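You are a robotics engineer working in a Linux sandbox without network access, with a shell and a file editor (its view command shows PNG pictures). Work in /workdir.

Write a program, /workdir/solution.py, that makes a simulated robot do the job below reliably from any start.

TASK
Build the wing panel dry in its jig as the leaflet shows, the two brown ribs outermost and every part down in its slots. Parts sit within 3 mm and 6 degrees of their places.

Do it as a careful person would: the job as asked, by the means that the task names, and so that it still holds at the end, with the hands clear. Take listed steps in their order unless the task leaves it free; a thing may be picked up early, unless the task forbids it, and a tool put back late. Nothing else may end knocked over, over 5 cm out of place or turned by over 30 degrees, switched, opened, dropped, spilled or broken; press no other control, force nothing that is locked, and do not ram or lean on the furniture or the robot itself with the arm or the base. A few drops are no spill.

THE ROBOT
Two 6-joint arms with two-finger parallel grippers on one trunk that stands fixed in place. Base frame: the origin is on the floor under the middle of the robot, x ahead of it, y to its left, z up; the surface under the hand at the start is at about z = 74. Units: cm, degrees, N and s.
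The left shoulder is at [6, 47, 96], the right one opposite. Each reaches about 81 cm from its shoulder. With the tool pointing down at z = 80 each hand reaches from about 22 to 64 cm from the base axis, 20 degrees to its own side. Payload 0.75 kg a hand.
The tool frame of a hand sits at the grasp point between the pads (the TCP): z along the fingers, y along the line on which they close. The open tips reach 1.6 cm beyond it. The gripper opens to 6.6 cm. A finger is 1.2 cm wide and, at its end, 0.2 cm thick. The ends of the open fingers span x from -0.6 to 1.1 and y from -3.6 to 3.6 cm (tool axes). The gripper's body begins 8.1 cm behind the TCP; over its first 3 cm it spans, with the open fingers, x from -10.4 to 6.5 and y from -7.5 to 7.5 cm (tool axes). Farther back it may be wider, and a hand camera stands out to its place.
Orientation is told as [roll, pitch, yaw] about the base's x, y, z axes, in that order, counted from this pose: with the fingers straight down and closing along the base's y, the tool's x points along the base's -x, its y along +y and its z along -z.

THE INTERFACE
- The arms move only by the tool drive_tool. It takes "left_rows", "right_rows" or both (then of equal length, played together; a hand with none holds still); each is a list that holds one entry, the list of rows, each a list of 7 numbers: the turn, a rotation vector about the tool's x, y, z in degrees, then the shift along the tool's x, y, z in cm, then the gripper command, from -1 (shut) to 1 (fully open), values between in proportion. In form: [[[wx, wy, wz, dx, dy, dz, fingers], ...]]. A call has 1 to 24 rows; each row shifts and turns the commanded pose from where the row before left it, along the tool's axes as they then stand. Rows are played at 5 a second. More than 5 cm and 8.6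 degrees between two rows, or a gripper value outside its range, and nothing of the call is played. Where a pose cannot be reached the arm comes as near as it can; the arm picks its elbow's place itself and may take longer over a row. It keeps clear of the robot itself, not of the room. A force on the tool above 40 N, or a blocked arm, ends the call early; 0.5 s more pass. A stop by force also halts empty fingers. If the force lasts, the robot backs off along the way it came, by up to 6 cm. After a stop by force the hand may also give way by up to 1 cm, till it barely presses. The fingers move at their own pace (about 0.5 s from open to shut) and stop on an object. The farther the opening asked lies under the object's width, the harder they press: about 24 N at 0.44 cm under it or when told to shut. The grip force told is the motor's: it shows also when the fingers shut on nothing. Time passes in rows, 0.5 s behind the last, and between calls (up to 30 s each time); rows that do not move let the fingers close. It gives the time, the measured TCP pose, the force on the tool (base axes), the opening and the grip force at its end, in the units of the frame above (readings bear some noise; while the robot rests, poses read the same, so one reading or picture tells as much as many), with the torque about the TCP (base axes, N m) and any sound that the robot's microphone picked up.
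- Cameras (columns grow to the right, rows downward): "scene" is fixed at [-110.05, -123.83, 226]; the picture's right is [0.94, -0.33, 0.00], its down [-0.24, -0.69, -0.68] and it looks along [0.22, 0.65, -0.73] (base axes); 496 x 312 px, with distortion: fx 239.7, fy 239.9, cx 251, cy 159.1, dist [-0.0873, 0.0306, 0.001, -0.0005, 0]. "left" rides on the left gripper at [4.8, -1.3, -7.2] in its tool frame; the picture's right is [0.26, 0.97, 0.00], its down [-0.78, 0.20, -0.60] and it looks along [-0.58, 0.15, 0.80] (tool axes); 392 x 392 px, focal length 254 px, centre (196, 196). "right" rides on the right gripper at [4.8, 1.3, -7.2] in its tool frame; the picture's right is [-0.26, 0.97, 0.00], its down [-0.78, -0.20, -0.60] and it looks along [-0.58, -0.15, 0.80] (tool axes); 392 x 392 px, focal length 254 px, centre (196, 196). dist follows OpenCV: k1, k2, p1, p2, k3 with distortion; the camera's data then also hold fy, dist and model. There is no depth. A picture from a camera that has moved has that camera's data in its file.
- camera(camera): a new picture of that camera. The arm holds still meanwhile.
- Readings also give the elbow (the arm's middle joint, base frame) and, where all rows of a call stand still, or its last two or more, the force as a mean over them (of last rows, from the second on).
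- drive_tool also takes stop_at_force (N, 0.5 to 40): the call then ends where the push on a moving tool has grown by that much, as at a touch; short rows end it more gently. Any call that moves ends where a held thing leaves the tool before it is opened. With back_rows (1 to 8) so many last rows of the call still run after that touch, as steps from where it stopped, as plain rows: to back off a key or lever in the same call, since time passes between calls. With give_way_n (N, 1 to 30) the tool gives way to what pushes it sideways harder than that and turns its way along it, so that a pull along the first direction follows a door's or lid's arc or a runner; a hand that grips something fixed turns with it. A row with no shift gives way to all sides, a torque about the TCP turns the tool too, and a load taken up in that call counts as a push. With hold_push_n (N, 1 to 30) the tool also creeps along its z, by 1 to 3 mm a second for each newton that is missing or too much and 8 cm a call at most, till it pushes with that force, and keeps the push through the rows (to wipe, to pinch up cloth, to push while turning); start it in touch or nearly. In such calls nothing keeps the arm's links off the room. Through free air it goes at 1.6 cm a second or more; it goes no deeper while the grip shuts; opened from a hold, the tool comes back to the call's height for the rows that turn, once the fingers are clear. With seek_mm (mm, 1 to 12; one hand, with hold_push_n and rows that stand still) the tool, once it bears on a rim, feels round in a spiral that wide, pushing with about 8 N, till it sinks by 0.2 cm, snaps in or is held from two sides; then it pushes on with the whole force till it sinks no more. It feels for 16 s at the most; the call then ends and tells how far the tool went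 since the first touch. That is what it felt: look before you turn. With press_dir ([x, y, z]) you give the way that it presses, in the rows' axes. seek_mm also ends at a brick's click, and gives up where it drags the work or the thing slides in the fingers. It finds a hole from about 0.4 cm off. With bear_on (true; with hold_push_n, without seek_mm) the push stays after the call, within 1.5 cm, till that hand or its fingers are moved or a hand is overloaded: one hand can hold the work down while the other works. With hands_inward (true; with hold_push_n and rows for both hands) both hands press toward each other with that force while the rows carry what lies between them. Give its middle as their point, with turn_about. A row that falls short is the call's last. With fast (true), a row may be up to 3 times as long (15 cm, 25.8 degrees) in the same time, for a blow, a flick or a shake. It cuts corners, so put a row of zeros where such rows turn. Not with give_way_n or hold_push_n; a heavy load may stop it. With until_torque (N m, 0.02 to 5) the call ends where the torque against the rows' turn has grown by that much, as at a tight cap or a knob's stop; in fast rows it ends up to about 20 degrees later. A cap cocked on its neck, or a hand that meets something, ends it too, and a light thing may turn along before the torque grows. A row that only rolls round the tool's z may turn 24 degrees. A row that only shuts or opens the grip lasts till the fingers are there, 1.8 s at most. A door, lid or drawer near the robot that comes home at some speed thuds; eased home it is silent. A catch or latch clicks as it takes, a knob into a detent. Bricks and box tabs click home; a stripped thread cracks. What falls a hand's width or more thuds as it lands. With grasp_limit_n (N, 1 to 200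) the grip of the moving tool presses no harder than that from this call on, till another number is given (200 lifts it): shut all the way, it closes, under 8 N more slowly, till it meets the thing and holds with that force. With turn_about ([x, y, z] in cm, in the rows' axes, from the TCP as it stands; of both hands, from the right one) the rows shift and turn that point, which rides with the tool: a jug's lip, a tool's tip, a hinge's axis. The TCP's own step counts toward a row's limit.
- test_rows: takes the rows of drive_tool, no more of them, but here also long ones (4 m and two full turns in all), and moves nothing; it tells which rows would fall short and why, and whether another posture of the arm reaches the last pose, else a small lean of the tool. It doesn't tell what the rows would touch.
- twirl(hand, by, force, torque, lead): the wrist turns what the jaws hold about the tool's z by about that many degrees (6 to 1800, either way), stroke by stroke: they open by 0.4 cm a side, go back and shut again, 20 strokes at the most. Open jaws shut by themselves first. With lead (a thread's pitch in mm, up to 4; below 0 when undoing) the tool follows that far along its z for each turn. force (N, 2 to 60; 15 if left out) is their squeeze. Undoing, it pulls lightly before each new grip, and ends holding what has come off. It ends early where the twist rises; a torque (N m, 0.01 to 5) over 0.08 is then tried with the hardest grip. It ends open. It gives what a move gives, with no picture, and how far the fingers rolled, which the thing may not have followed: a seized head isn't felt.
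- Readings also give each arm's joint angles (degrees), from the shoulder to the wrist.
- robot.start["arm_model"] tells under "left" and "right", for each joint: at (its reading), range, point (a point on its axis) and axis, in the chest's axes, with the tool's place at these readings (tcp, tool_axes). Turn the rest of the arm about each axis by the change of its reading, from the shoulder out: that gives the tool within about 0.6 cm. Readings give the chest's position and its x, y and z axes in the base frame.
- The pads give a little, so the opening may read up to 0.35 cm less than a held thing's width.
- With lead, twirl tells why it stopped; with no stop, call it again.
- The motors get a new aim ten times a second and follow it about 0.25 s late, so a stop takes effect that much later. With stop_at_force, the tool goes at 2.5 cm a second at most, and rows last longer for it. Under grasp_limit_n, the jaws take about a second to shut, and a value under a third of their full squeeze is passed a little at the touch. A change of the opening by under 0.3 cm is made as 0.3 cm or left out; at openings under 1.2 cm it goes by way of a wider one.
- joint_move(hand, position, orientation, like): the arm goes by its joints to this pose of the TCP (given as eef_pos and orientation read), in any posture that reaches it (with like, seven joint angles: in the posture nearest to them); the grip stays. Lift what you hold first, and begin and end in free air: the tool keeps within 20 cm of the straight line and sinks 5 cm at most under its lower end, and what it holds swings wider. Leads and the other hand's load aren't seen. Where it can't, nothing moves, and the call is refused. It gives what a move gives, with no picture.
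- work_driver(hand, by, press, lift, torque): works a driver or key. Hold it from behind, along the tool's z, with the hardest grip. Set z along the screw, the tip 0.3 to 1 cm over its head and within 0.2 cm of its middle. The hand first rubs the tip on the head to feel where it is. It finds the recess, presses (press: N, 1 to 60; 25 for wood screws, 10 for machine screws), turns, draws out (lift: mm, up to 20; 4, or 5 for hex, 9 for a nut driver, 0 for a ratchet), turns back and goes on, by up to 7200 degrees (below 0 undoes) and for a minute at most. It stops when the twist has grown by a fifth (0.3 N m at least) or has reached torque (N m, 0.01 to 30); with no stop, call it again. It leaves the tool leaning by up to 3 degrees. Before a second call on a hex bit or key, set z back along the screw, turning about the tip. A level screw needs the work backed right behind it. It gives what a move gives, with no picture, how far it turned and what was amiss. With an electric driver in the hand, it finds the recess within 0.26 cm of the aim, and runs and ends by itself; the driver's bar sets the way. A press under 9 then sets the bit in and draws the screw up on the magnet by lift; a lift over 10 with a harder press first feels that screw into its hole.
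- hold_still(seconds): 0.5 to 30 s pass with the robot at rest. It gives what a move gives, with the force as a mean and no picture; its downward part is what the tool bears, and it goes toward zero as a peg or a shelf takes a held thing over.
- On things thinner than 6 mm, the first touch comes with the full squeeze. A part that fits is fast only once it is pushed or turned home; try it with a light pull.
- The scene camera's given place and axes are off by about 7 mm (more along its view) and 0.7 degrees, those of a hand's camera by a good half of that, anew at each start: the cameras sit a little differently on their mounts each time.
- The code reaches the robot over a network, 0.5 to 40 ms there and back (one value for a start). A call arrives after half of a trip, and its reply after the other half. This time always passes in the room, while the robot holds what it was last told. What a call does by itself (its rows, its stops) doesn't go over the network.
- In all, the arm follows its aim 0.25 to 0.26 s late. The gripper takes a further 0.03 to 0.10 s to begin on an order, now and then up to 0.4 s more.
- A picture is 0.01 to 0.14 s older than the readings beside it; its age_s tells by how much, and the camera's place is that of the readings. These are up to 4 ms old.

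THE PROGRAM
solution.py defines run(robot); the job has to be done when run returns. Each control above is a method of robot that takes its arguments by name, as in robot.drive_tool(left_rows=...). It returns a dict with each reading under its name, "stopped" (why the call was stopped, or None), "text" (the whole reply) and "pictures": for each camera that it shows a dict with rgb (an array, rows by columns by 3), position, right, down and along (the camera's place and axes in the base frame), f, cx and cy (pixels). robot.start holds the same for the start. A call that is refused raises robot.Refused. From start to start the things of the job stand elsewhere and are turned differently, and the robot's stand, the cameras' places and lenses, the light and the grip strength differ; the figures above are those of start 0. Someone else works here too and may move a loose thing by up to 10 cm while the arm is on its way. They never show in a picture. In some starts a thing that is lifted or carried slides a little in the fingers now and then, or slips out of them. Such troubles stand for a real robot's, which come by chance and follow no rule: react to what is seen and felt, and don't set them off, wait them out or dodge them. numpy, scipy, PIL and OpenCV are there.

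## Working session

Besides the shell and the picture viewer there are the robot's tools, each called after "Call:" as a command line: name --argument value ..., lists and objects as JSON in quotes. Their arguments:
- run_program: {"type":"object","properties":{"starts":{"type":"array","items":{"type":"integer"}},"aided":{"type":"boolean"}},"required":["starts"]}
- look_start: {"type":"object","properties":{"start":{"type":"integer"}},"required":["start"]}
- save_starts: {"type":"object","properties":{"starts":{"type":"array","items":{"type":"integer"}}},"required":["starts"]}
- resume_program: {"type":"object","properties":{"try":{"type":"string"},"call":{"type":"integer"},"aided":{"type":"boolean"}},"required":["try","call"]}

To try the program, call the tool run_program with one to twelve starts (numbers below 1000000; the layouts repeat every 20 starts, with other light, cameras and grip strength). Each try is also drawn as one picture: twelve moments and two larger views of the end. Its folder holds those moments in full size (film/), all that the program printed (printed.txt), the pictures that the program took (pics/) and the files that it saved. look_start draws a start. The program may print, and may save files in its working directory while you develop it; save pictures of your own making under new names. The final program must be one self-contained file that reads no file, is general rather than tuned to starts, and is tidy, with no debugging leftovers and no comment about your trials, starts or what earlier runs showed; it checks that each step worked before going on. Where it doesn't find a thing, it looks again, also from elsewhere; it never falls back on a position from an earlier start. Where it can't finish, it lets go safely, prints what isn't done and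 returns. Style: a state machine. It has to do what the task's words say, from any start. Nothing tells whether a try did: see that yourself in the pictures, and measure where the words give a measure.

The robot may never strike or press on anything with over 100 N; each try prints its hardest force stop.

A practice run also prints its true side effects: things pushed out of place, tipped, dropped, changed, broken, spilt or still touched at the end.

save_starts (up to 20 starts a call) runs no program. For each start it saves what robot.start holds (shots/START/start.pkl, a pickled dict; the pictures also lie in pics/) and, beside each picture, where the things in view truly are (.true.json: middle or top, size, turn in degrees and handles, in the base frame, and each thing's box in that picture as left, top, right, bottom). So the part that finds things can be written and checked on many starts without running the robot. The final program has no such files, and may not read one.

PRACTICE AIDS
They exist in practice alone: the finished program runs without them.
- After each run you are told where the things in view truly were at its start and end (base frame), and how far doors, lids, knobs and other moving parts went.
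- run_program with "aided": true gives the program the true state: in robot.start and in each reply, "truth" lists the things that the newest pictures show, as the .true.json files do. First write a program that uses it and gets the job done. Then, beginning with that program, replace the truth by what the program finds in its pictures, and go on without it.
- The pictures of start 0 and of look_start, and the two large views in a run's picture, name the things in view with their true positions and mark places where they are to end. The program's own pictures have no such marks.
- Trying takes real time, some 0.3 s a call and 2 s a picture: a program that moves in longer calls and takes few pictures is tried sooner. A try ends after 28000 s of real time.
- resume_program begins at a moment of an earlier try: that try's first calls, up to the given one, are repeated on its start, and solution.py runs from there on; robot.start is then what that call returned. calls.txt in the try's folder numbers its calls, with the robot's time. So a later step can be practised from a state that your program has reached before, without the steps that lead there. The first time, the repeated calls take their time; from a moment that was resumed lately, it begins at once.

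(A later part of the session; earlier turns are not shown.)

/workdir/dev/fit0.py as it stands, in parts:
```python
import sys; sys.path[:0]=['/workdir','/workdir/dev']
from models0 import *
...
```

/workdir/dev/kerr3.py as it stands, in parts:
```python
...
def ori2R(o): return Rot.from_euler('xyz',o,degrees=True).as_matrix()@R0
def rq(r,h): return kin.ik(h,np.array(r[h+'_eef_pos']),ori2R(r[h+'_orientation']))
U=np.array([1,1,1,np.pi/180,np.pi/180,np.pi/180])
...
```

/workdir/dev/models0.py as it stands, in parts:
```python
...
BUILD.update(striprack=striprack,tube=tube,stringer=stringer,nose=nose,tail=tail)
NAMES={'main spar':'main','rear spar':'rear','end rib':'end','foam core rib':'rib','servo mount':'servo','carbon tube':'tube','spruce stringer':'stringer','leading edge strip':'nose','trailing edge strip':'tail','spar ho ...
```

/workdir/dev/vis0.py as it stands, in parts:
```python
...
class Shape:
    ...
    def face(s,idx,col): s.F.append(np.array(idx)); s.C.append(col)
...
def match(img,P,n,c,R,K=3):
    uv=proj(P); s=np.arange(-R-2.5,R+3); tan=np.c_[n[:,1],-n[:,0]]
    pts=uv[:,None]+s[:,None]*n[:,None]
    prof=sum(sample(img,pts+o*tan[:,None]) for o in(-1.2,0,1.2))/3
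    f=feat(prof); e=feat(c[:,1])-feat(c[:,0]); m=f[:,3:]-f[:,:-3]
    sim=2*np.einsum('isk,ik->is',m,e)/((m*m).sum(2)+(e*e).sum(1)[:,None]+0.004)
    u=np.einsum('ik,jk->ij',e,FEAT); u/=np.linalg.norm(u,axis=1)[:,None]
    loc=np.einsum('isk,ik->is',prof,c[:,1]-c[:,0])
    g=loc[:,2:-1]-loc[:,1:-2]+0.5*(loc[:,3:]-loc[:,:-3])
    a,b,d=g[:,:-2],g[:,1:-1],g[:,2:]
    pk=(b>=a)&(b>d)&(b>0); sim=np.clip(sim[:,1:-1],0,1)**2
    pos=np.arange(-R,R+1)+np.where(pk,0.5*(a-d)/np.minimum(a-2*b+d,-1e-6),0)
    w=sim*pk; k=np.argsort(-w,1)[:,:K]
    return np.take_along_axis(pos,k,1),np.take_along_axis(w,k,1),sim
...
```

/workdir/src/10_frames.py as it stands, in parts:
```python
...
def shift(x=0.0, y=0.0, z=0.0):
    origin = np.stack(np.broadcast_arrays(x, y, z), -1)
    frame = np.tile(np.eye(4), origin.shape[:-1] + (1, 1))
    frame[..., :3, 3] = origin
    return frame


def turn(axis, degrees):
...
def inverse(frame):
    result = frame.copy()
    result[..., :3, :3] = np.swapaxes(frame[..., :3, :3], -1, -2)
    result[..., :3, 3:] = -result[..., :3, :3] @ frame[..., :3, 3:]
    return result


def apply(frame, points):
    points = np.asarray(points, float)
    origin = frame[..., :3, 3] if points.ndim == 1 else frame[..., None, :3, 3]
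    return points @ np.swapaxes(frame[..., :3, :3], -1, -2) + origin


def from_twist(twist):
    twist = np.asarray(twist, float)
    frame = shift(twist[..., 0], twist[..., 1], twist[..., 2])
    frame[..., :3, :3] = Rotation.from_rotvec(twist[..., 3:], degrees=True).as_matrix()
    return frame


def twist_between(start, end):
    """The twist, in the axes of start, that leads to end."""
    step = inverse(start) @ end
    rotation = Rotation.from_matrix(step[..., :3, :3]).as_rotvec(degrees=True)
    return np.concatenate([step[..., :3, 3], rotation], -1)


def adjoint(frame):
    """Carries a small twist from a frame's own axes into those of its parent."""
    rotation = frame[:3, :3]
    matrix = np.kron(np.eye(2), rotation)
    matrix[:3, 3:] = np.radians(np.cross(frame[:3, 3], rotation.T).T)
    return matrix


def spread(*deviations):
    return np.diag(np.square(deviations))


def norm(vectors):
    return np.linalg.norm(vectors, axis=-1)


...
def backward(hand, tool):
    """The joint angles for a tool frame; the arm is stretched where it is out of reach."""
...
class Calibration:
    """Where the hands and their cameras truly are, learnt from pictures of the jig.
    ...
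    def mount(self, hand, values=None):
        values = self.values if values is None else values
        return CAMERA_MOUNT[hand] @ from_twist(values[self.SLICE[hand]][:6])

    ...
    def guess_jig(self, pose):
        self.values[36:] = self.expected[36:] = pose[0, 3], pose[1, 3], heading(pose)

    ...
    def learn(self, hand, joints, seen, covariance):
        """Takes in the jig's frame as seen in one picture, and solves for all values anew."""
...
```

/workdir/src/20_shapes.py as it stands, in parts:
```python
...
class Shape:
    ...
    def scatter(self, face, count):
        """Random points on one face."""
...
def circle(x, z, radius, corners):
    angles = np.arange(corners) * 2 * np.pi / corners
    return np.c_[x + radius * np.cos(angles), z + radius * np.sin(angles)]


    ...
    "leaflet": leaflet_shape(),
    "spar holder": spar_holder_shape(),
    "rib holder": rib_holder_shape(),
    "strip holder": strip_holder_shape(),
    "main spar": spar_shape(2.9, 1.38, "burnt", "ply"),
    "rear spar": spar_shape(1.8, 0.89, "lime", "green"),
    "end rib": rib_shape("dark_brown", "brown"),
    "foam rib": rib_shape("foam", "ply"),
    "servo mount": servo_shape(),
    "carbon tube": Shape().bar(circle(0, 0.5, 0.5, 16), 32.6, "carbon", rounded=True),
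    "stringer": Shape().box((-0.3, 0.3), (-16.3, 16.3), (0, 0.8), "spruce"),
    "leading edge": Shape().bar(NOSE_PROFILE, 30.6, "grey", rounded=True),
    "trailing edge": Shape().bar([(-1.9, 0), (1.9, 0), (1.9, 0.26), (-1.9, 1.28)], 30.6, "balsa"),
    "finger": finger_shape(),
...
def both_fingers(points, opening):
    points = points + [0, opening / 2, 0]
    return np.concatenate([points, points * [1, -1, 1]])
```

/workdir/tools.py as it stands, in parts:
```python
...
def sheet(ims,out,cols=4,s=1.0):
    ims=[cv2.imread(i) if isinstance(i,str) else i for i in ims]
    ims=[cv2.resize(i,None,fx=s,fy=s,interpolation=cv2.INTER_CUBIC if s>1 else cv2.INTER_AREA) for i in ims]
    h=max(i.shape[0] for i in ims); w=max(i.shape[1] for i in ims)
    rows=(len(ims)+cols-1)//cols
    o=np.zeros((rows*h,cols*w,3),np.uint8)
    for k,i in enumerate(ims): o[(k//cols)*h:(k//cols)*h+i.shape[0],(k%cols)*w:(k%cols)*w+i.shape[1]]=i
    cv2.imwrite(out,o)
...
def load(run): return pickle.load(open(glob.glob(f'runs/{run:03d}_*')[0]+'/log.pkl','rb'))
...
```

```bash
cd /workdir/src && cat > 30_vision.py <<'E'
# ---------------------------------------------------------------- vision

SIZE, FOCAL, MIDDLE, NEAR = 392, 254.4, 195.5, 0.8
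RAY = ((np.arange(SIZE) - MIDDLE) / FOCAL).astype(np.float32)
TONE_AXES = np.array([[1 / 3, 1 / 3, 1 / 3], [1.2, 0, -1.2], [-1, 2, -1]], np.float32).T
Fit = namedtuple("Fit", "pose score count covariance")


def project(points):
    return points[..., :2] / np.maximum(points[..., 2:], 1e-3) * FOCAL + MIDDLE


def tone(colours):
    """Brightness and two hues on a log scale, so that steps do not depend on the exposure."""
    return np.log(np.maximum(colours, 0) + 10) @ TONE_AXES


def shade(upness):
    return 0.52 + 0.48 * np.clip(upness, -0.3, 1)


def sample(image, pixels):
    grid = pixels.reshape(len(pixels), -1, 2).astype(np.float32)
    values = cv2.remap(image, grid, None, cv2.INTER_LINEAR, borderMode=cv2.BORDER_REPLICATE)
    return values.reshape(pixels.shape[:-1] + image.shape[2:])


def clip_near(corners):
    kept = []
    for a, b in zip(corners, np.roll(corners, -1, 0)):
        if a[2] >= NEAR:
            kept.append(a)
        if (a[2] >= NEAR) != (b[2] >= NEAR):
            kept.append(a + (b - a) * (NEAR - a[2]) / (b[2] - a[2]))
    return np.array(kept)


def finger_mask(mount, opening, margin):
    """The pixels that the hand's own fingers may cover."""
    mask = np.zeros((SIZE, SIZE), np.uint8)
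    for points in np.split(both_fingers(FINGER_POINTS, opening), 2):
        points = apply(inverse(mount), points[points[:, 2] > -5.6])
        hull = cv2.convexHull(np.round(project(points[points[:, 2] > NEAR])).astype(np.int32))
        cv2.fillPoly(mask, [hull], 1)
        cv2.polylines(mask, [hull], True, 1, 2 * margin + 1)
    return mask > 0


class Picture:
    def __init__(self, rgb, hand, joints, opening, calibration):
        self.rgb = np.asarray(rgb, np.float32)
        self.hand, self.joints, self.opening, self.calibration = hand, joints, opening, calibration

    @property
    def camera(self):
        return self.calibration.camera(self.hand, self.joints)

    def hidden(self):
        known = sum(sighting[0] == self.hand for sighting in self.calibration.sightings) > 2
        return finger_mask(self.calibration.mount(self.hand), self.opening, 5 if known else 16)


class Drawing:
    """What a picture would show of some shapes."""

    def __init__(self, picture, items=()):
        self.picture, self.hidden = picture, picture.hidden()
        self.camera = picture.camera
        self.nearness = np.zeros((SIZE, SIZE), np.float32)
        self.face = np.zeros((SIZE, SIZE), np.int32)
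        self.planes, self.colours = [np.zeros(3)], [np.full(3, 110, np.float32)]
        for shape, pose in items:
            self.draw(shape, pose)

    def with_shape(self, shape, pose):
        other = object.__new__(Drawing)
        other.picture, other.hidden, other.camera = self.picture, self.hidden, self.camera
        other.nearness, other.face = self.nearness.copy(), self.face.copy()
        other.planes, other.colours = list(self.planes), list(self.colours)
        other.draw(shape, pose)
        return other

    def draw(self, shape, pose):
        local = inverse(self.camera) @ pose
        vertices = apply(local, shape.vertices)
        normals = shape.normals @ local[:3, :3].T
        offsets = (normals * vertices[shape.anchors]).sum(1)
        colours = shape.colours * shade(shape.normals @ pose[2, :3])[:, None].astype(np.float32)
        for k in np.flatnonzero(offsets < -1e-6):
            corners = vertices[shape.faces[k]]
            if corners[:, 2].min() < NEAR:
                corners = clip_near(corners)
                if len(corners) < 3:
                    continue
            pixels = project(corners)
            x0, y0 = np.maximum(np.floor(pixels.min(0)), 0).astype(int)
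            x1, y1 = np.minimum(np.ceil(pixels.max(0)) + 1, SIZE).astype(int)
            if x1 <= x0 or y1 <= y0:
                continue
            cover = np.zeros((y1 - y0, x1 - x0), np.uint8)
            cv2.fillPoly(cover, [np.round((pixels - (x0, y0)) * 16).astype(np.int32)], 1, 8, 4)
            plane = (normals[k] / offsets[k]).astype(np.float32)
            nearness = np.minimum(plane[0] * RAY[x0:x1] + (plane[1] * RAY[y0:y1] + plane[2])[:, None],
                                  np.float32(1 / corners[:, 2].min()))
            window = np.s_[y0:y1, x0:x1]
            front = (cover > 0) & (nearness > self.nearness[window])
            self.nearness[window][front] = nearness[front]
            self.face[window][front] = len(self.planes)
            self.planes.append(plane)
            self.colours.append(colours[k])

    def image(self):
        return np.array(self.colours)[self.face]

    def visible_edges(self, shape, pose):
        """Points on the shape's edges, if it were added: place, normal and the two sides' colours."""
        drawing = self.with_shape(shape, pose)
        points, normals, rounded = edge_points(shape, inverse(self.camera) @ pose)
        if not len(points):
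            return points, normals, np.zeros((0, 2, 3))
        pixels = project(points)
        sides = pixels[:, None] + np.array([-1, 1])[:, None] * normals[:, None] * 1.2
        x, y = np.moveaxis(np.clip(np.round(sides).astype(int), 0, SIZE - 1), -1, 0)
        faces = drawing.face[y, x]
        own = faces >= len(self.planes)
        gaps = np.abs((np.array(drawing.planes)[faces] * points[:, None]).sum(2) - 1) * points[:, 2:]
        colours = sample(cv2.GaussianBlur(drawing.image(), (0, 0), 0.7),
                         pixels[:, None] + np.array([-1.5, 1.5])[:, None] * normals[:, None])
        keep = ((own & (gaps < 0.03)).any(1) & ~(rounded & own.all(1))
                & ~self.hidden[y, x].any(1) & (np.abs(pixels - MIDDLE) < MIDDLE - 4).all(1)
                & (norm(tone(colours[:, 1]) - tone(colours[:, 0])) > 0.1))
        return points[keep], normals[keep], colours[keep]


def edge_points(shape, local, step=3.5):
    """Points at even pixel steps along the parts of a shape's edges that lie within the picture."""
    vertices = apply(local, shape.vertices)
    a, b = vertices[shape.edges[:, 0]], vertices[shape.edges[:, 1]]
    first, last, slope = np.zeros(len(a)), np.ones(len(a)), MIDDLE / FOCAL
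    for plane in ((0, 0, 1, -NEAR), (1, 0, slope, 0), (-1, 0, slope, 0),
                  (0, 1, slope, 0), (0, -1, slope, 0)):
        at_a, at_b = a @ plane[:3] + plane[3], b @ plane[:3] + plane[3]
        crossing = at_a / np.where(at_a == at_b, 1e-9, at_a - at_b)
        first = np.where(at_a < 0, np.maximum(first, np.where(at_b < 0, 2, crossing)), first)
        last = np.where(at_b < 0, np.minimum(last, crossing), last)
    a, b = a + first[:, None] * (b - a), a + last[:, None] * (b - a)
    run = project(b) - project(a)
    length = np.where(last > first, norm(run), 0)
    counts = np.where(length > 1.8, np.maximum(1, (length - 1) // step), 0).astype(int)
    edge = np.repeat(np.arange(len(a)), counts)
    share = (np.arange(len(edge)) - (np.cumsum(counts) - counts)[edge] + 0.5) / counts[edge]
    a, b, run = a[edge], b[edge], run[edge] / length[edge, None]
    share = share * a[:, 2] / (share * a[:, 2] + (1 - share) * b[:, 2])
    return a + share[:, None] * (b - a), run[:, ::-1] * [-1, 1], shape.edges[edge, 2] > 0


def find_steps(rgb, pixels, normals, colours, radius):
    """Looks across each edge for its colour step. Gives, for each pixel of the way, how alike
    the step there is, and the offsets and likenesses of the three best steps."""
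    line = pixels[:, None] + np.arange(-radius - 2.5, radius + 3)[:, None] * normals[:, None]
    along = (normals[:, ::-1] * [1, -1])[:, None]
    profile = sum(sample(rgb, line + side * along) for side in (-1.2, 0, 1.2)) / 3
    tones, wanted = tone(profile), tone(colours[:, 1]) - tone(colours[:, 0])
    steps = tones[:, 4:-1] - tones[:, 1:-4]
    likeness = (2 * np.einsum("isk,ik->is", steps, wanted)
                / ((steps ** 2).sum(2) + (wanted ** 2).sum(1)[:, None] + 0.004))
    likeness = np.clip(likeness, 0, 1) ** 2
    level = np.einsum("isk,ik->is", profile, colours[:, 1] - colours[:, 0])
    slope = level[:, 2:-1] - level[:, 1:-2] + 0.5 * (level[:, 3:] - level[:, :-3])
    before, here, after = slope[:, :-2], slope[:, 1:-1], slope[:, 2:]
    peak = (here >= before) & (here > after) & (here > 0)
    offsets = np.arange(-radius, radius + 1) + peak * 0.5 * (before - after) / np.minimum(
        before - 2 * here + after, -1e-6)
    best = np.argsort(-likeness * peak, 1)[:, :3]
    return (likeness, np.take_along_axis(offsets, best, 1),
            np.take_along_axis(likeness * peak, best, 1))


def measure_edges(shape, pose, backdrops, radius):
    """For all visible edge points: pixels of motion per twist of the shape, and the steps found."""
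    rows = []
    for backdrop in backdrops:
        points, normals, colours = backdrop.visible_edges(shape, pose)
        if len(points):
            to_shape = inverse(pose) @ backdrop.camera
            gradient = np.c_[normals, -(normals * points[:, :2]).sum(1) / points[:, 2]]
            gradient = gradient * FOCAL / points[:, 2:] @ to_shape[:3, :3].T
            motion = np.c_[gradient, np.radians(np.cross(apply(to_shape, points), gradient))]
            rows.append((motion, *find_steps(backdrop.picture.rgb, project(points), normals,
                                             colours, radius)))
    return [np.concatenate(column) for column in zip(*rows)]


def best_jump(motion, likeness, covariance, radius):
    """The twist, drawn from the covariance, that brings most edges onto their steps."""
    likeness = cv2.dilate(likeness.astype(np.float32), np.ones((1, 3)))
    likeness = cv2.GaussianBlur(likeness, (9, 1), radius / 15)
    chosen = RANDOM.permutation(len(motion))[:400]
    root, best = np.linalg.cholesky(covariance), np.zeros(6)
    for scale in (0.9, 0.45, 0.2, 0.1):
        twists = np.r_[[best], best + scale * RANDOM.standard_normal((2500, 6)) @ root.T]
        moved = np.round(twists @ motion[chosen].T).astype(int)
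        found = likeness[chosen, np.clip(moved + radius, 0, 2 * radius)] * (np.abs(moved) < radius)
        best = twists[found.mean(1).argmax()]
    return best


def fit(shape, guess, covariance, backdrops, radius=0):
    """Moves a shape from the guess onto the edges in the pictures. The covariance, in the
    shape's axes, says how far it may be off; with a radius (pixels) it first searches that far."""
    pose, stiffness = guess, np.linalg.inv(covariance)
    if radius:
        edges = measure_edges(shape, pose, backdrops, radius)
        if edges:
            pose = pose @ from_twist(best_jump(edges[0], edges[1], covariance, radius))
    for reach, sharpness in ((10, 3.0), (5, 1.4), (3, 0.7), (3, 0.6))[radius == 0:]:
        edges = measure_edges(shape, pose, backdrops, reach)
        if not edges or len(edges[0]) < 8:
            return Fit(guess, 0.0, 0, covariance)
        motion, _, offsets, likeness = edges
        twist, so_far = np.zeros(6), twist_between(guess, pose)
        for width in np.geomspace(max(sharpness, reach / 3), sharpness, 6):
            weights = likeness * np.exp(-0.5 * ((offsets - (motion @ twist)[:, None]) / width) ** 2)
            total = weights.sum(1)
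            trust = total / (total + 0.08) / (2 * max(width, 1) ** 2)
            aim = (weights * offsets).sum(1) / (total + 1e-9)
            information = motion.T @ (motion * trust[:, None])
            twist = np.linalg.solve(information + stiffness,
                                    motion.T @ (trust * aim) - stiffness @ so_far)
        pose = pose @ from_twist(twist)
    return Fit(pose, weights.max(1).mean(), len(motion), np.linalg.inv(information + stiffness))


def colour_gains(backdrop, colours, width):
    """For each colour, how much better than the backdrop it explains each pixel.
    Even areas much wider than width (pixels) count for nothing."""
    def misfit(difference):
        return np.minimum(((difference / np.float32([0.3, 0.13, 0.13])) ** 2).sum(-1), 9) / 9

    seen = tone(cv2.GaussianBlur(backdrop.picture.rgb, (0, 0), 0.8))
    error = seen - tone(backdrop.image())
    usable = error[~backdrop.hidden & (backdrop.face > 0)][::23]
    trials = usable[RANDOM.integers(len(usable), size=60)]
    support = (1 - misfit(1.5 * (usable[None] - trials[:, None]))).sum(1) * (1 - 0.7 * misfit(trials / 2))
    light = usable[misfit(usable - trials[support.argmax()]) < 0.3].mean(0)
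    before = misfit(error - light)
    gains = []
    for colour in colours:
        gain = (before - misfit(seen - light - tone(colour))) * ~backdrop.hidden
        wide = cv2.morphologyEx(cv2.blur(gain, (3, 3)), cv2.MORPH_OPEN, np.ones((width, width)))
        gains.append(gain - np.maximum(wide, 0))
    return np.array(gains, np.float32)


def search(shape, lying, backdrops, heights, allowed, count=6):
    """The likeliest poses of a shape, by its colours. It lies as the frame lying says, at one
    of the heights, turned any way; allowed picks among rows of (x, y, z, yaw)."""
    normals = shape.normals @ lying[:3, :3].T
    shown = np.flatnonzero(normals[:, 2] > -0.3)
    levels = np.round(np.clip(normals[:, 2], 0, 1) * 2) / 2
    palette, paint = np.unique(shape.colours * shade(levels)[:, None], axis=0, return_inverse=True)
    paint_area = np.bincount(paint[shown], shape.areas[shown], len(palette))
    chance = (shape.areas * (1 + 2 * levels))[shown] / paint_area[paint[shown]] ** 0.5
    drawn = shown[np.searchsorted(np.cumsum(chance) / chance.sum(), (np.arange(220) + 0.5) / 220)]
    spots = [(point, face) for face, n in zip(*np.unique(drawn, return_counts=True))
             for point in shape.scatter(face, n)]
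    points, faces = apply(lying, [s[0] for s in spots]), np.array([s[1] for s in spots])
    normals, paint = normals[faces], paint[faces]
    girth = np.hypot(*np.sort(shape.high - shape.low)[:2])
    gains = [colour_gains(b, palette, int(min(1.5 * girth * FOCAL / (b.camera[2, 3] - TABLE_Z), 301)))
             for b in backdrops]

    def frames(places):
        return shift(*places[:, :3].T) @ turn("z", places[:, 3])

    def rate(places):
        total = np.zeros(len(places))
        for backdrop, gain in zip(backdrops, gains):
            local = (inverse(backdrop.camera) @ frames(places)).astype(np.float32)
            seen = apply(local, points).astype(np.float32)
            facing = -(normals @ local[:, :3, :3].transpose(0, 2, 1) * seen).sum(2) / norm(seen)
            pixels = np.round(project(seen)).astype(int)
            inside = ((pixels >= 0) & (pixels < SIZE)).all(2)
            x, y = np.clip(pixels, 0, SIZE - 1).transpose(2, 0, 1)
            free = backdrop.nearness[y, x] * (seen[..., 2] - 0.6) < 1
            total += (gain[paint, y, x] * inside * free * np.maximum(facing, 0)).sum(1)
        return np.where(allowed(places), total, -np.inf)

    def leaders(places, scores, number):
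        ends = apply(frames(places), apply(lying, [shape.low, shape.high]))
        kept = []
        while len(kept) < number and np.isfinite(scores.max()):
            kept.append(scores.argmax())
            scores = np.where(norm(ends - ends[kept[-1]]).max(1) < 1.5, -np.inf, scores)
        return places[kept]

    seeds = []
    for backdrop, gain in zip(backdrops, gains):
        for colour in np.unique(paint[normals[:, 2] > 0.5]):
            own = np.flatnonzero((paint == colour) & (normals[:, 2] > 0.5))
            chance = np.maximum(gain[colour].ravel().astype(float) - 0.1, 1e-6) ** 2
            number = 20000 * len(own) // (normals[:, 2] > 0.5).sum()
            y, x = np.divmod(RANDOM.choice(len(chance), number, p=chance / chance.sum()), SIZE)
            rays = np.c_[RAY[x], RAY[y], np.ones(number)] @ backdrop.camera[:3, :3].T
            z, yaw = RANDOM.choice(heights, number), RANDOM.uniform(-180, 180, number)
            spot = np.einsum("nij,nj->ni", turn("z", yaw)[:, :3, :3], points[RANDOM.choice(own, number)])
            way = (z + spot[:, 2] - backdrop.camera[2, 3]) / np.minimum(rays[:, 2], -1e-3)
            seeds.append(np.c_[backdrop.camera[:3, 3] + rays * way[:, None] - spot, yaw])
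    places = np.concatenate(seeds)
    places = RANDOM.permutation(places[allowed(places)])[:5000]
    if not len(places):
        return []
    length = (shape.high - shape.low).max()
    for step in (1.0, 0.6, 0.3, 0.15):
        places = leaders(places, rate(places), 24)
        slide = RANDOM.standard_normal((len(places), 60, 1)) * step * length / 8
        axis = turn("z", places[:, 3])[:, None, :3, :3] @ lying[:3, (shape.high - shape.low).argmax()]
        noise = RANDOM.standard_normal((len(places), 60, 4)) * step * [0.4, 0.4, 0, 60 / length]
        noise[..., :2] += slide * axis[..., :2] * (RANDOM.random(slide.shape) < 0.5)
        noise[:, 0] = 0
        noise[:, 1:4, 3] += 180
        places = (places[:, None] + noise).reshape(-1, 4)
        places[:, 3] = (places[:, 3] + 180) % 360 - 180
    return list(frames(leaders(places, rate(places), count)) @ lying)


E
cd /workdir && cat > dev/lib.py <<'E'
import sys,glob,pickle,json,time
sys.path[:0]=['/workdir']
from tools import sheet,zoom,plot
for f in sorted(glob.glob('/workdir/src/*.py')): exec(compile(open(f).read(),f,'exec'))
np.set_printoptions(suppress=True,precision=2,linewidth=200)
NAMES={'main spar':'main spar','rear spar':'rear spar','end rib':'end rib','foam core rib':'foam rib','servo mount':'servo mount','carbon tube':'carbon tube','spruce stringer':'stringer','leading edge strip':'leading edge','trailing edge strip':'trailing edge','spar holder':'spar holder','rib holder':'rib holder','strip holder':'strip holder'}
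def read_q(r,h):
    T=shift(*r[h+'_eef_pos']); T[:3,:3]=Rotation.from_euler('xyz',r[h+'_orientation'],degrees=True).as_matrix()
    return backward(h,T@DOWN)
TAB=(SHAPES['table'],shift(50,0,74))
def overlay(pic,items,back=(TAB,),s=2,gamma=0.8,text=''):
    im=cv2.resize((255*(pic.rgb[:,:,::-1]/255)**gamma).astype(np.uint8),None,fx=s,fy=s,interpolation=cv2.INTER_CUBIC)
    for k,(sh,T) in enumerate(items):
        d=Drawing(pic,list(back)+[x for j,x in enumerate(items) if j!=k])
        P,n,c=d.visible_edges(sh,T)
        for u in (project(P)+0.5)*s-0.5: cv2.circle(im,tuple(np.round(u*16).astype(int)),int(6*s),[(0,0,255),(0,255,0),(255,0,255),(0,255,255)][k%4],-1,cv2.LINE_AA,4)
    m=cv2.resize(pic.hidden().astype(np.uint8),None,fx=s,fy=s,interpolation=cv2.INTER_NEAREST)
    cv2.drawContours(im,cv2.findContours(m,cv2.RETR_LIST,cv2.CHAIN_APPROX_NONE)[0],-1,(255,120,0),1)
    cv2.putText(im,text,(5,15),0,0.5,(0,255,255),1)
    return im
E
cat > dev/t_jig.py <<'E'
from lib import *
ims=[]; J={}
for k in range(20):
    S=pickle.load(open(f'shots/{k}/start.pkl','rb')); cal=Calibration(); t=time.time()
    pic=Picture(S['pictures']['right']['rgb'],'right',read_q(S,'right'),S['right_width'],cal)
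    B=[Drawing(pic,[TAB])]
    c=search(SHAPES['jig'],np.eye(4),B,[74],lambda p:(abs(p[:,0]-53)<14)&(abs(p[:,1]+8)<28)&(abs(p[:,3])<30),4); t1=time.time()-t
    fits=[]
    for T in c:
        A=adjoint(inverse(T)@pic.camera@shift(z=0)); 
        cov=spread(1.5,1.5,1.0,3,3,3)
        fits.append(fit(SHAPES['jig'],T,cov,B,30))
    f=max(fits,key=lambda f:f.score*f.count**0.5)
    cal.guess_jig(f.pose); 
    cal.learn('right',pic.joints,inverse(pic.camera)@f.pose,f.covariance)
    J[k]=cal.values[36:]
    print(k,[(round(f.score,2),f.count) for f in fits],twist_between(shift(0,0,74),f.pose),cal.values[36:],round(t1,1),round(time.time()-t,1))
    ims.append(overlay(pic,[(SHAPES['jig'],cal.jig())],s=1,text=str(k)))
sheet(ims,'tmp/a.png',5); pickle.dump(J,open('tmp/jigs.pkl','wb'))
E
PYTHONPATH=dev python dev/t_jig.py
```

```text
Traceback (most recent call last):
  File "/workdir/dev/t_jig.py", line 1, in <module>
    from lib import *
  File "/workdir/dev/lib.py", line 3, in <module>
    from tools import sheet,zoom,plot
  File "/workdir/tools.py", line 1, in <module>
    import cv2, numpy as np, pickle, json, glob
ModuleNotFoundError: No module named 'cv2'
```

View /workdir/tmp/a.png

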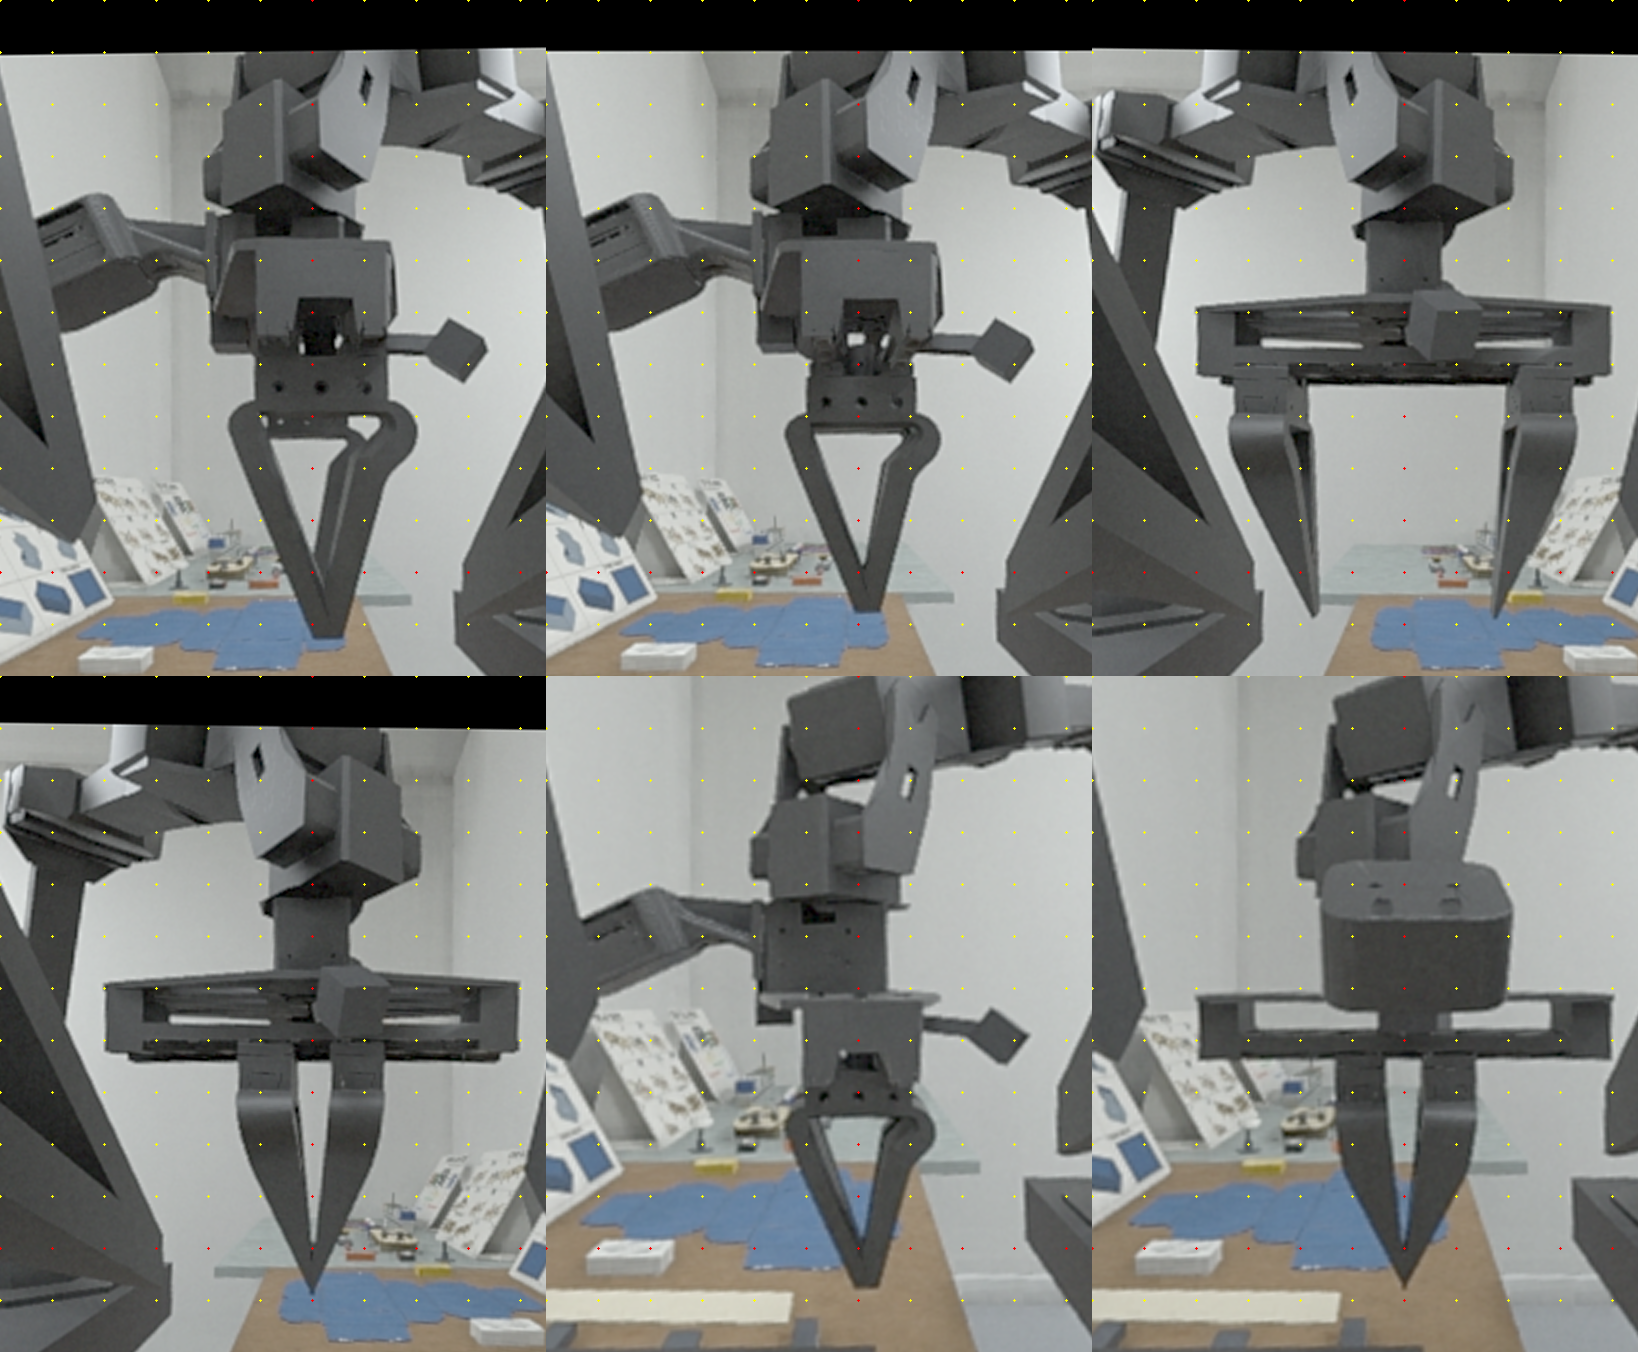

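```bash
cd /workdir && echo $PYTHONPATH; python dev/t_jig.py
```

```text
0 [(np.float64(0.59), 598), (np.float64(0.59), 600), (np.float64(0.6), 596), (np.float64(0.6), 599)] [54.79  1.83 -0.47  0.57  2.64 -0.14] [56.67  1.54 -0.04] 1.4 1.8
1 [(np.float64(0.11), 131), (np.float64(0.05), 80), (np.float64(0.06), 68), (np.float64(0.04), 35)] [54.12 12.22 -0.36 -1.2  -4.21 -4.49] [51.66 13.3  -4.43] 0.7 0.9
2 [(np.float64(0.59), 678), (np.float64(0.59), 676), (np.float64(0.59), 677), (np.float64(0.59), 676)] [50.86 -2.7   0.56  2.57  0.03 -2.21] [50.87 -4.39 -2.07] 1.2 1.9
3 [(np.float64(0.59), 560), (np.float64(0.59), 561), (np.float64(0.58), 561), (np.float64(0.59), 558)] [ 56.73 -13.61   0.16  -0.08  -1.39  -0.31] [ 55.5  -13.6   -0.26] 1.0 1.7
4 [(np.float64(0.56), 562), (np.float64(0.08), 602), (np.float64(0.54), 576), (np.float64(0.06), 687)] [49.08 -3.94 -0.59  0.84  2.45 -2.24] [51.2  -4.78 -2.63] 1.0 1.9
5 [(np.float64(0.58), 576), (np.float64(0.58), 575), (np.float64(0.59), 577), (np.float64(0.58), 578)] [53.97 -2.43  0.89 -0.3  -4.18  1.15] [50.33 -2.16  1.85] 1.1 1.8
6 [(np.float64(0.05), 32), (0.0, 0), (np.float64(0.02), 37), (0.0, 0)] [ 62.97   5.58  -0.41   1.36  -0.43 -27.05] [ 62.69   5.26 -26.99] 1.1 1.3
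7 [(np.float64(0.1), 24), (np.float64(0.04), 327), (np.float64(0.05), 80), (np.float64(0.03), 122)] [38.86 18.33  0.71  0.15 -1.89 20.09] [37.65 17.99 20.24] 0.9 1.4
8 [(np.float64(0.53), 602), (np.float64(0.53), 603), (np.float64(0.54), 599), (np.float64(0.53), 605)] [57.14 -8.96  0.8  -0.75 -2.01 -1.83] [55.61 -8.37 -1.85] 1.1 2.0
9 [(np.float64(0.65), 749), (np.float64(0.65), 749), (np.float64(0.65), 747), (np.float64(0.65), 752)] [49.66 -4.33 -0.36  0.3   2.63 -0.31] [51.72 -4.5  -0.35] 1.2 2.0
10 [(np.float64(0.51), 729), (np.float64(0.51), 732), (np.float64(0.5), 727), (np.float64(0.51), 731)] [50.95  2.   -0.13  1.83 -0.06 -1.4 ] [50.84  0.49 -1.52] 1.2 1.9
11 [(0.0, 0), (np.float64(0.04), 20), (0.0, 0), (0.0, 0)] [55.85 19.29 -0.14  0.77  0.34 -6.7 ] [56.24 19.04 -6.92] 1.1 1.3
12 [(np.float64(0.6), 545), (np.float64(0.59), 549), (np.float64(0.6), 549), (np.float64(0.59), 552)] [55.47 -0.65 -0.5   2.05  0.17  4.03] [55.6  -2.38  3.88] 1.1 2.0
13 [(0.0, 0), (0.0, 0), (0.0, 0), (0.0, 0)] [66.99 12.64  0.    0.    0.    9.97] [66.99 12.64  9.97] 1.0 1.1
14 [(np.float64(0.63), 554), (np.float64(0.63), 556), (np.float64(0.63), 552), (np.float64(0.63), 553)] [52.19 -9.1   0.68 -0.42 -1.14 -1.51] [51.23 -8.65 -1.44] 0.9 1.5
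15 [(np.float64(0.54), 606), (np.float64(0.54), 602), (np.float64(0.38), 672), (np.float64(0.38), 662)] [51.82 -3.87  0.01 -1.05 -1.25  0.69] [50.91 -3.18  0.75] 1.2 1.9
16 [(np.float64(0.52), 568), (np.float64(0.52), 569), (np.float64(0.52), 571), (np.float64(0.53), 566)] [51.4  -1.44  0.33  0.37 -1.97  2.8 ] [49.78 -1.78  3.06] 0.9 1.7
17 [(np.float64(0.19), 24), (np.float64(0.15), 79), (np.float64(0.04), 37), (np.float64(0.23), 28)] [48.24 14.51 -0.2   2.64  1.44 10.94] [49.75 13.35 10.2 ] 0.9 1.3
18 [(np.float64(0.39), 543), (np.float64(0.53), 549), (np.float64(0.36), 545), (np.float64(0.52), 554)] [50.84 -4.57 -0.53 -1.21  1.6   0.42] [52.18 -3.55  0.35] 1.0 1.5
19 [(np.float64(0.42), 628), (np.float64(0.63), 580), (np.float64(0.64), 573), (np.float64(0.38), 576)] [56.53 -6.4   1.34  0.88 -1.89  1.88] [55.13 -6.94  1.98] 0.8 1.4
```

```bash
cd /workdir && python - <<'E'
s=open('src/30_vision.py').read()
s=s.replace('''    trials = usable[RANDOM.integers(len(usable), size=60)]
    support = (1 - misfit(1.5 * (usable[None] - trials[:, None]))).sum(1) * (1 - 0.7 * misfit(trials / 2))
    light = usable[misfit(usable - trials[support.argmax()]) < 0.3].mean(0)
''','''    trials = usable[RANDOM.integers(len(usable), size=200)]
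    support = (1 - misfit(1.5 * (usable[None] - trials[:, None]))).sum(1)
    support *= np.exp(-0.5 * ((trials / [0.35, 0.2, 0.2]) ** 2).sum(1))
    light = usable[misfit(usable - trials[support.argmax()]) < 0.3].mean(0)
    DEBUG.append(light)
''')
s=s.replace("Fit = namedtuple","DEBUG = []\nFit = namedtuple")
open('src/30_vision.py','w').write(s)
s=open('dev/t_jig.py').read()
s=s.replace("print(k,[(round(f.score,2),f.count) for f in fits],","print(k,DEBUG[-1],[(round(float(f.score),2),f.count) for f in fits],")
open('dev/t_jig.py','w').write(s)
E
python dev/t_jig.py
```

```text
0 [-0.1   0.02  0.01] [(0.6, 597), (0.6, 594), (0.59, 598), (0.59, 598)] [54.79  1.84 -0.47  0.56  2.64 -0.15] [56.68  1.55 -0.05] 1.3 2.0
1 [-0.05  0.09 -0.06] [(0.6, 699), (0.6, 697), (0.6, 703), (0.57, 725)] [ 52.11 -20.5    0.22  -2.2   -0.99  -2.02] [ 51.28 -18.54  -1.95] 1.0 1.8
2 [-0.07 -0.01 -0.01] [(0.35, 726), (0.34, 725), (0.35, 723), (0.35, 725)] [ 50.25 -17.68  -0.11   2.58   0.05  -2.29] [ 50.31 -19.37  -2.17] 1.3 2.0
3 [ 0.03  0.05 -0.07] [(0.58, 561), (0.58, 562), (0.59, 560), (0.59, 557)] [ 56.71 -13.6    0.18  -0.05  -1.36  -0.27] [ 55.52 -13.62  -0.23] 1.1 1.8
4 [-0.27  0.05 -0.07] [(0.55, 578), (0.06, 669), (0.08, 571), (0.54, 575)] [49.11 -3.96 -0.63  0.75  2.39 -2.31] [51.18 -4.73 -2.69] 1.1 1.8
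5 [-0.04  0.05 -0.09] [(0.58, 577), (0.41, 565), (0.59, 575), (0.58, 576)] [53.97 -2.42  0.89 -0.23 -4.2   1.23] [50.31 -2.22  1.92] 1.1 1.7
6 [-0.16 -0.02 -0.03] [(0.48, 839), (0.48, 842), (0.48, 838), (0.48, 841)] [ 50.58 -19.19  -0.32  -1.72  -0.36   1.78] [ 50.3  -17.89   1.59] 1.1 1.7
7 [-0.13  0.06 -0.01] [(0.59, 557), (0.58, 561), (0.59, 556), (0.58, 557)] [51.41 -2.79  0.08 -0.34 -0.64  1.47] [50.82 -2.5   1.6 ] 0.8 1.4
8 [-0.08  0.   -0.03] [(0.38, 577), (0.34, 650), (0.39, 571), (0.53, 603)] [57.14 -8.96  0.8  -0.79 -2.   -1.86] [55.62 -8.33 -1.88] 1.2 1.8
9 [-0.09  0.11 -0.02] [(0.41, 716), (0.34, 759), (0.42, 709), (0.34, 765)] [ 49.64 -14.33  -0.49   0.4    2.36  -0.32] [ 51.46 -14.6   -0.38] 0.9 1.4
10 [ 0.06  0.22 -0.05] [(0.51, 729), (0.51, 732), (0.51, 728), (0.5, 737)] [50.95  2.   -0.14  1.81 -0.07 -1.4 ] [50.84  0.51 -1.53] 1.0 1.7
11 [-0.19  0.09 -0.01] [(0.05, 680), (0.06, 668), (0.06, 624), (0.07, 685)] [ 64.63 -16.92   2.05   3.76   0.7  -24.54] [ 64.81 -19.29 -24.52] 1.1 1.7
12 [-0.14 -0.05 -0.03] [(0.6, 547), (0.6, 551), (0.6, 548), (0.59, 545)] [55.46 -0.64 -0.49  2.04  0.2   4.02] [55.62 -2.36  3.87] 0.9 1.3
13 [-0.13  0.1  -0.05] [(0.47, 805), (0.48, 790), (0.47, 810), (0.48, 797)] [ 50.84 -17.75   0.4   -1.28  -0.81   5.51] [ 50.12 -16.58   5.6 ] 0.7 1.3
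14 [-0.14  0.08 -0.05] [(0.63, 557), (0.63, 554), (0.63, 555), (0.63, 551)] [52.17 -9.09  0.7  -0.4  -1.09 -1.49] [51.26 -8.64 -1.41] 1.0 1.8
15 [ 0.03  0.02 -0.08] [(0.54, 601), (0.38, 675), (0.38, 675), (0.54, 606)] [51.82 -3.87  0.02 -1.05 -1.25  0.69] [50.91 -3.18  0.75] 1.2 2.0
16 [-0.21 -0.01 -0.05] [(0.53, 567), (0.52, 573), (0.52, 568), (0.52, 571)] [51.38 -1.43  0.35  0.41 -1.9   2.82] [49.82 -1.8   3.08] 1.1 1.8
17 [-0.04  0.03 -0.01] [(0.61, 541), (0.61, 541), (0.62, 542), (0.61, 543)] [57.01 -8.05  0.69 -1.94 -1.89  2.75] [55.3  -6.38  2.92] 1.1 1.8
18 [-0.03  0.1  -0.01] [(0.53, 540), (0.53, 548), (0.53, 555), (0.53, 558)] [50.86 -4.57 -0.56 -1.3   1.58  0.35] [52.18 -3.48  0.29] 1.1 1.8
19 [ 0.04  0.18 -0.09] [(0.64, 580), (0.63, 578), (0.63, 574), (0.47, 564)] [56.53 -6.39  1.33  0.8  -1.9   1.81] [55.13 -6.88  1.92] 1.1 1.8
```

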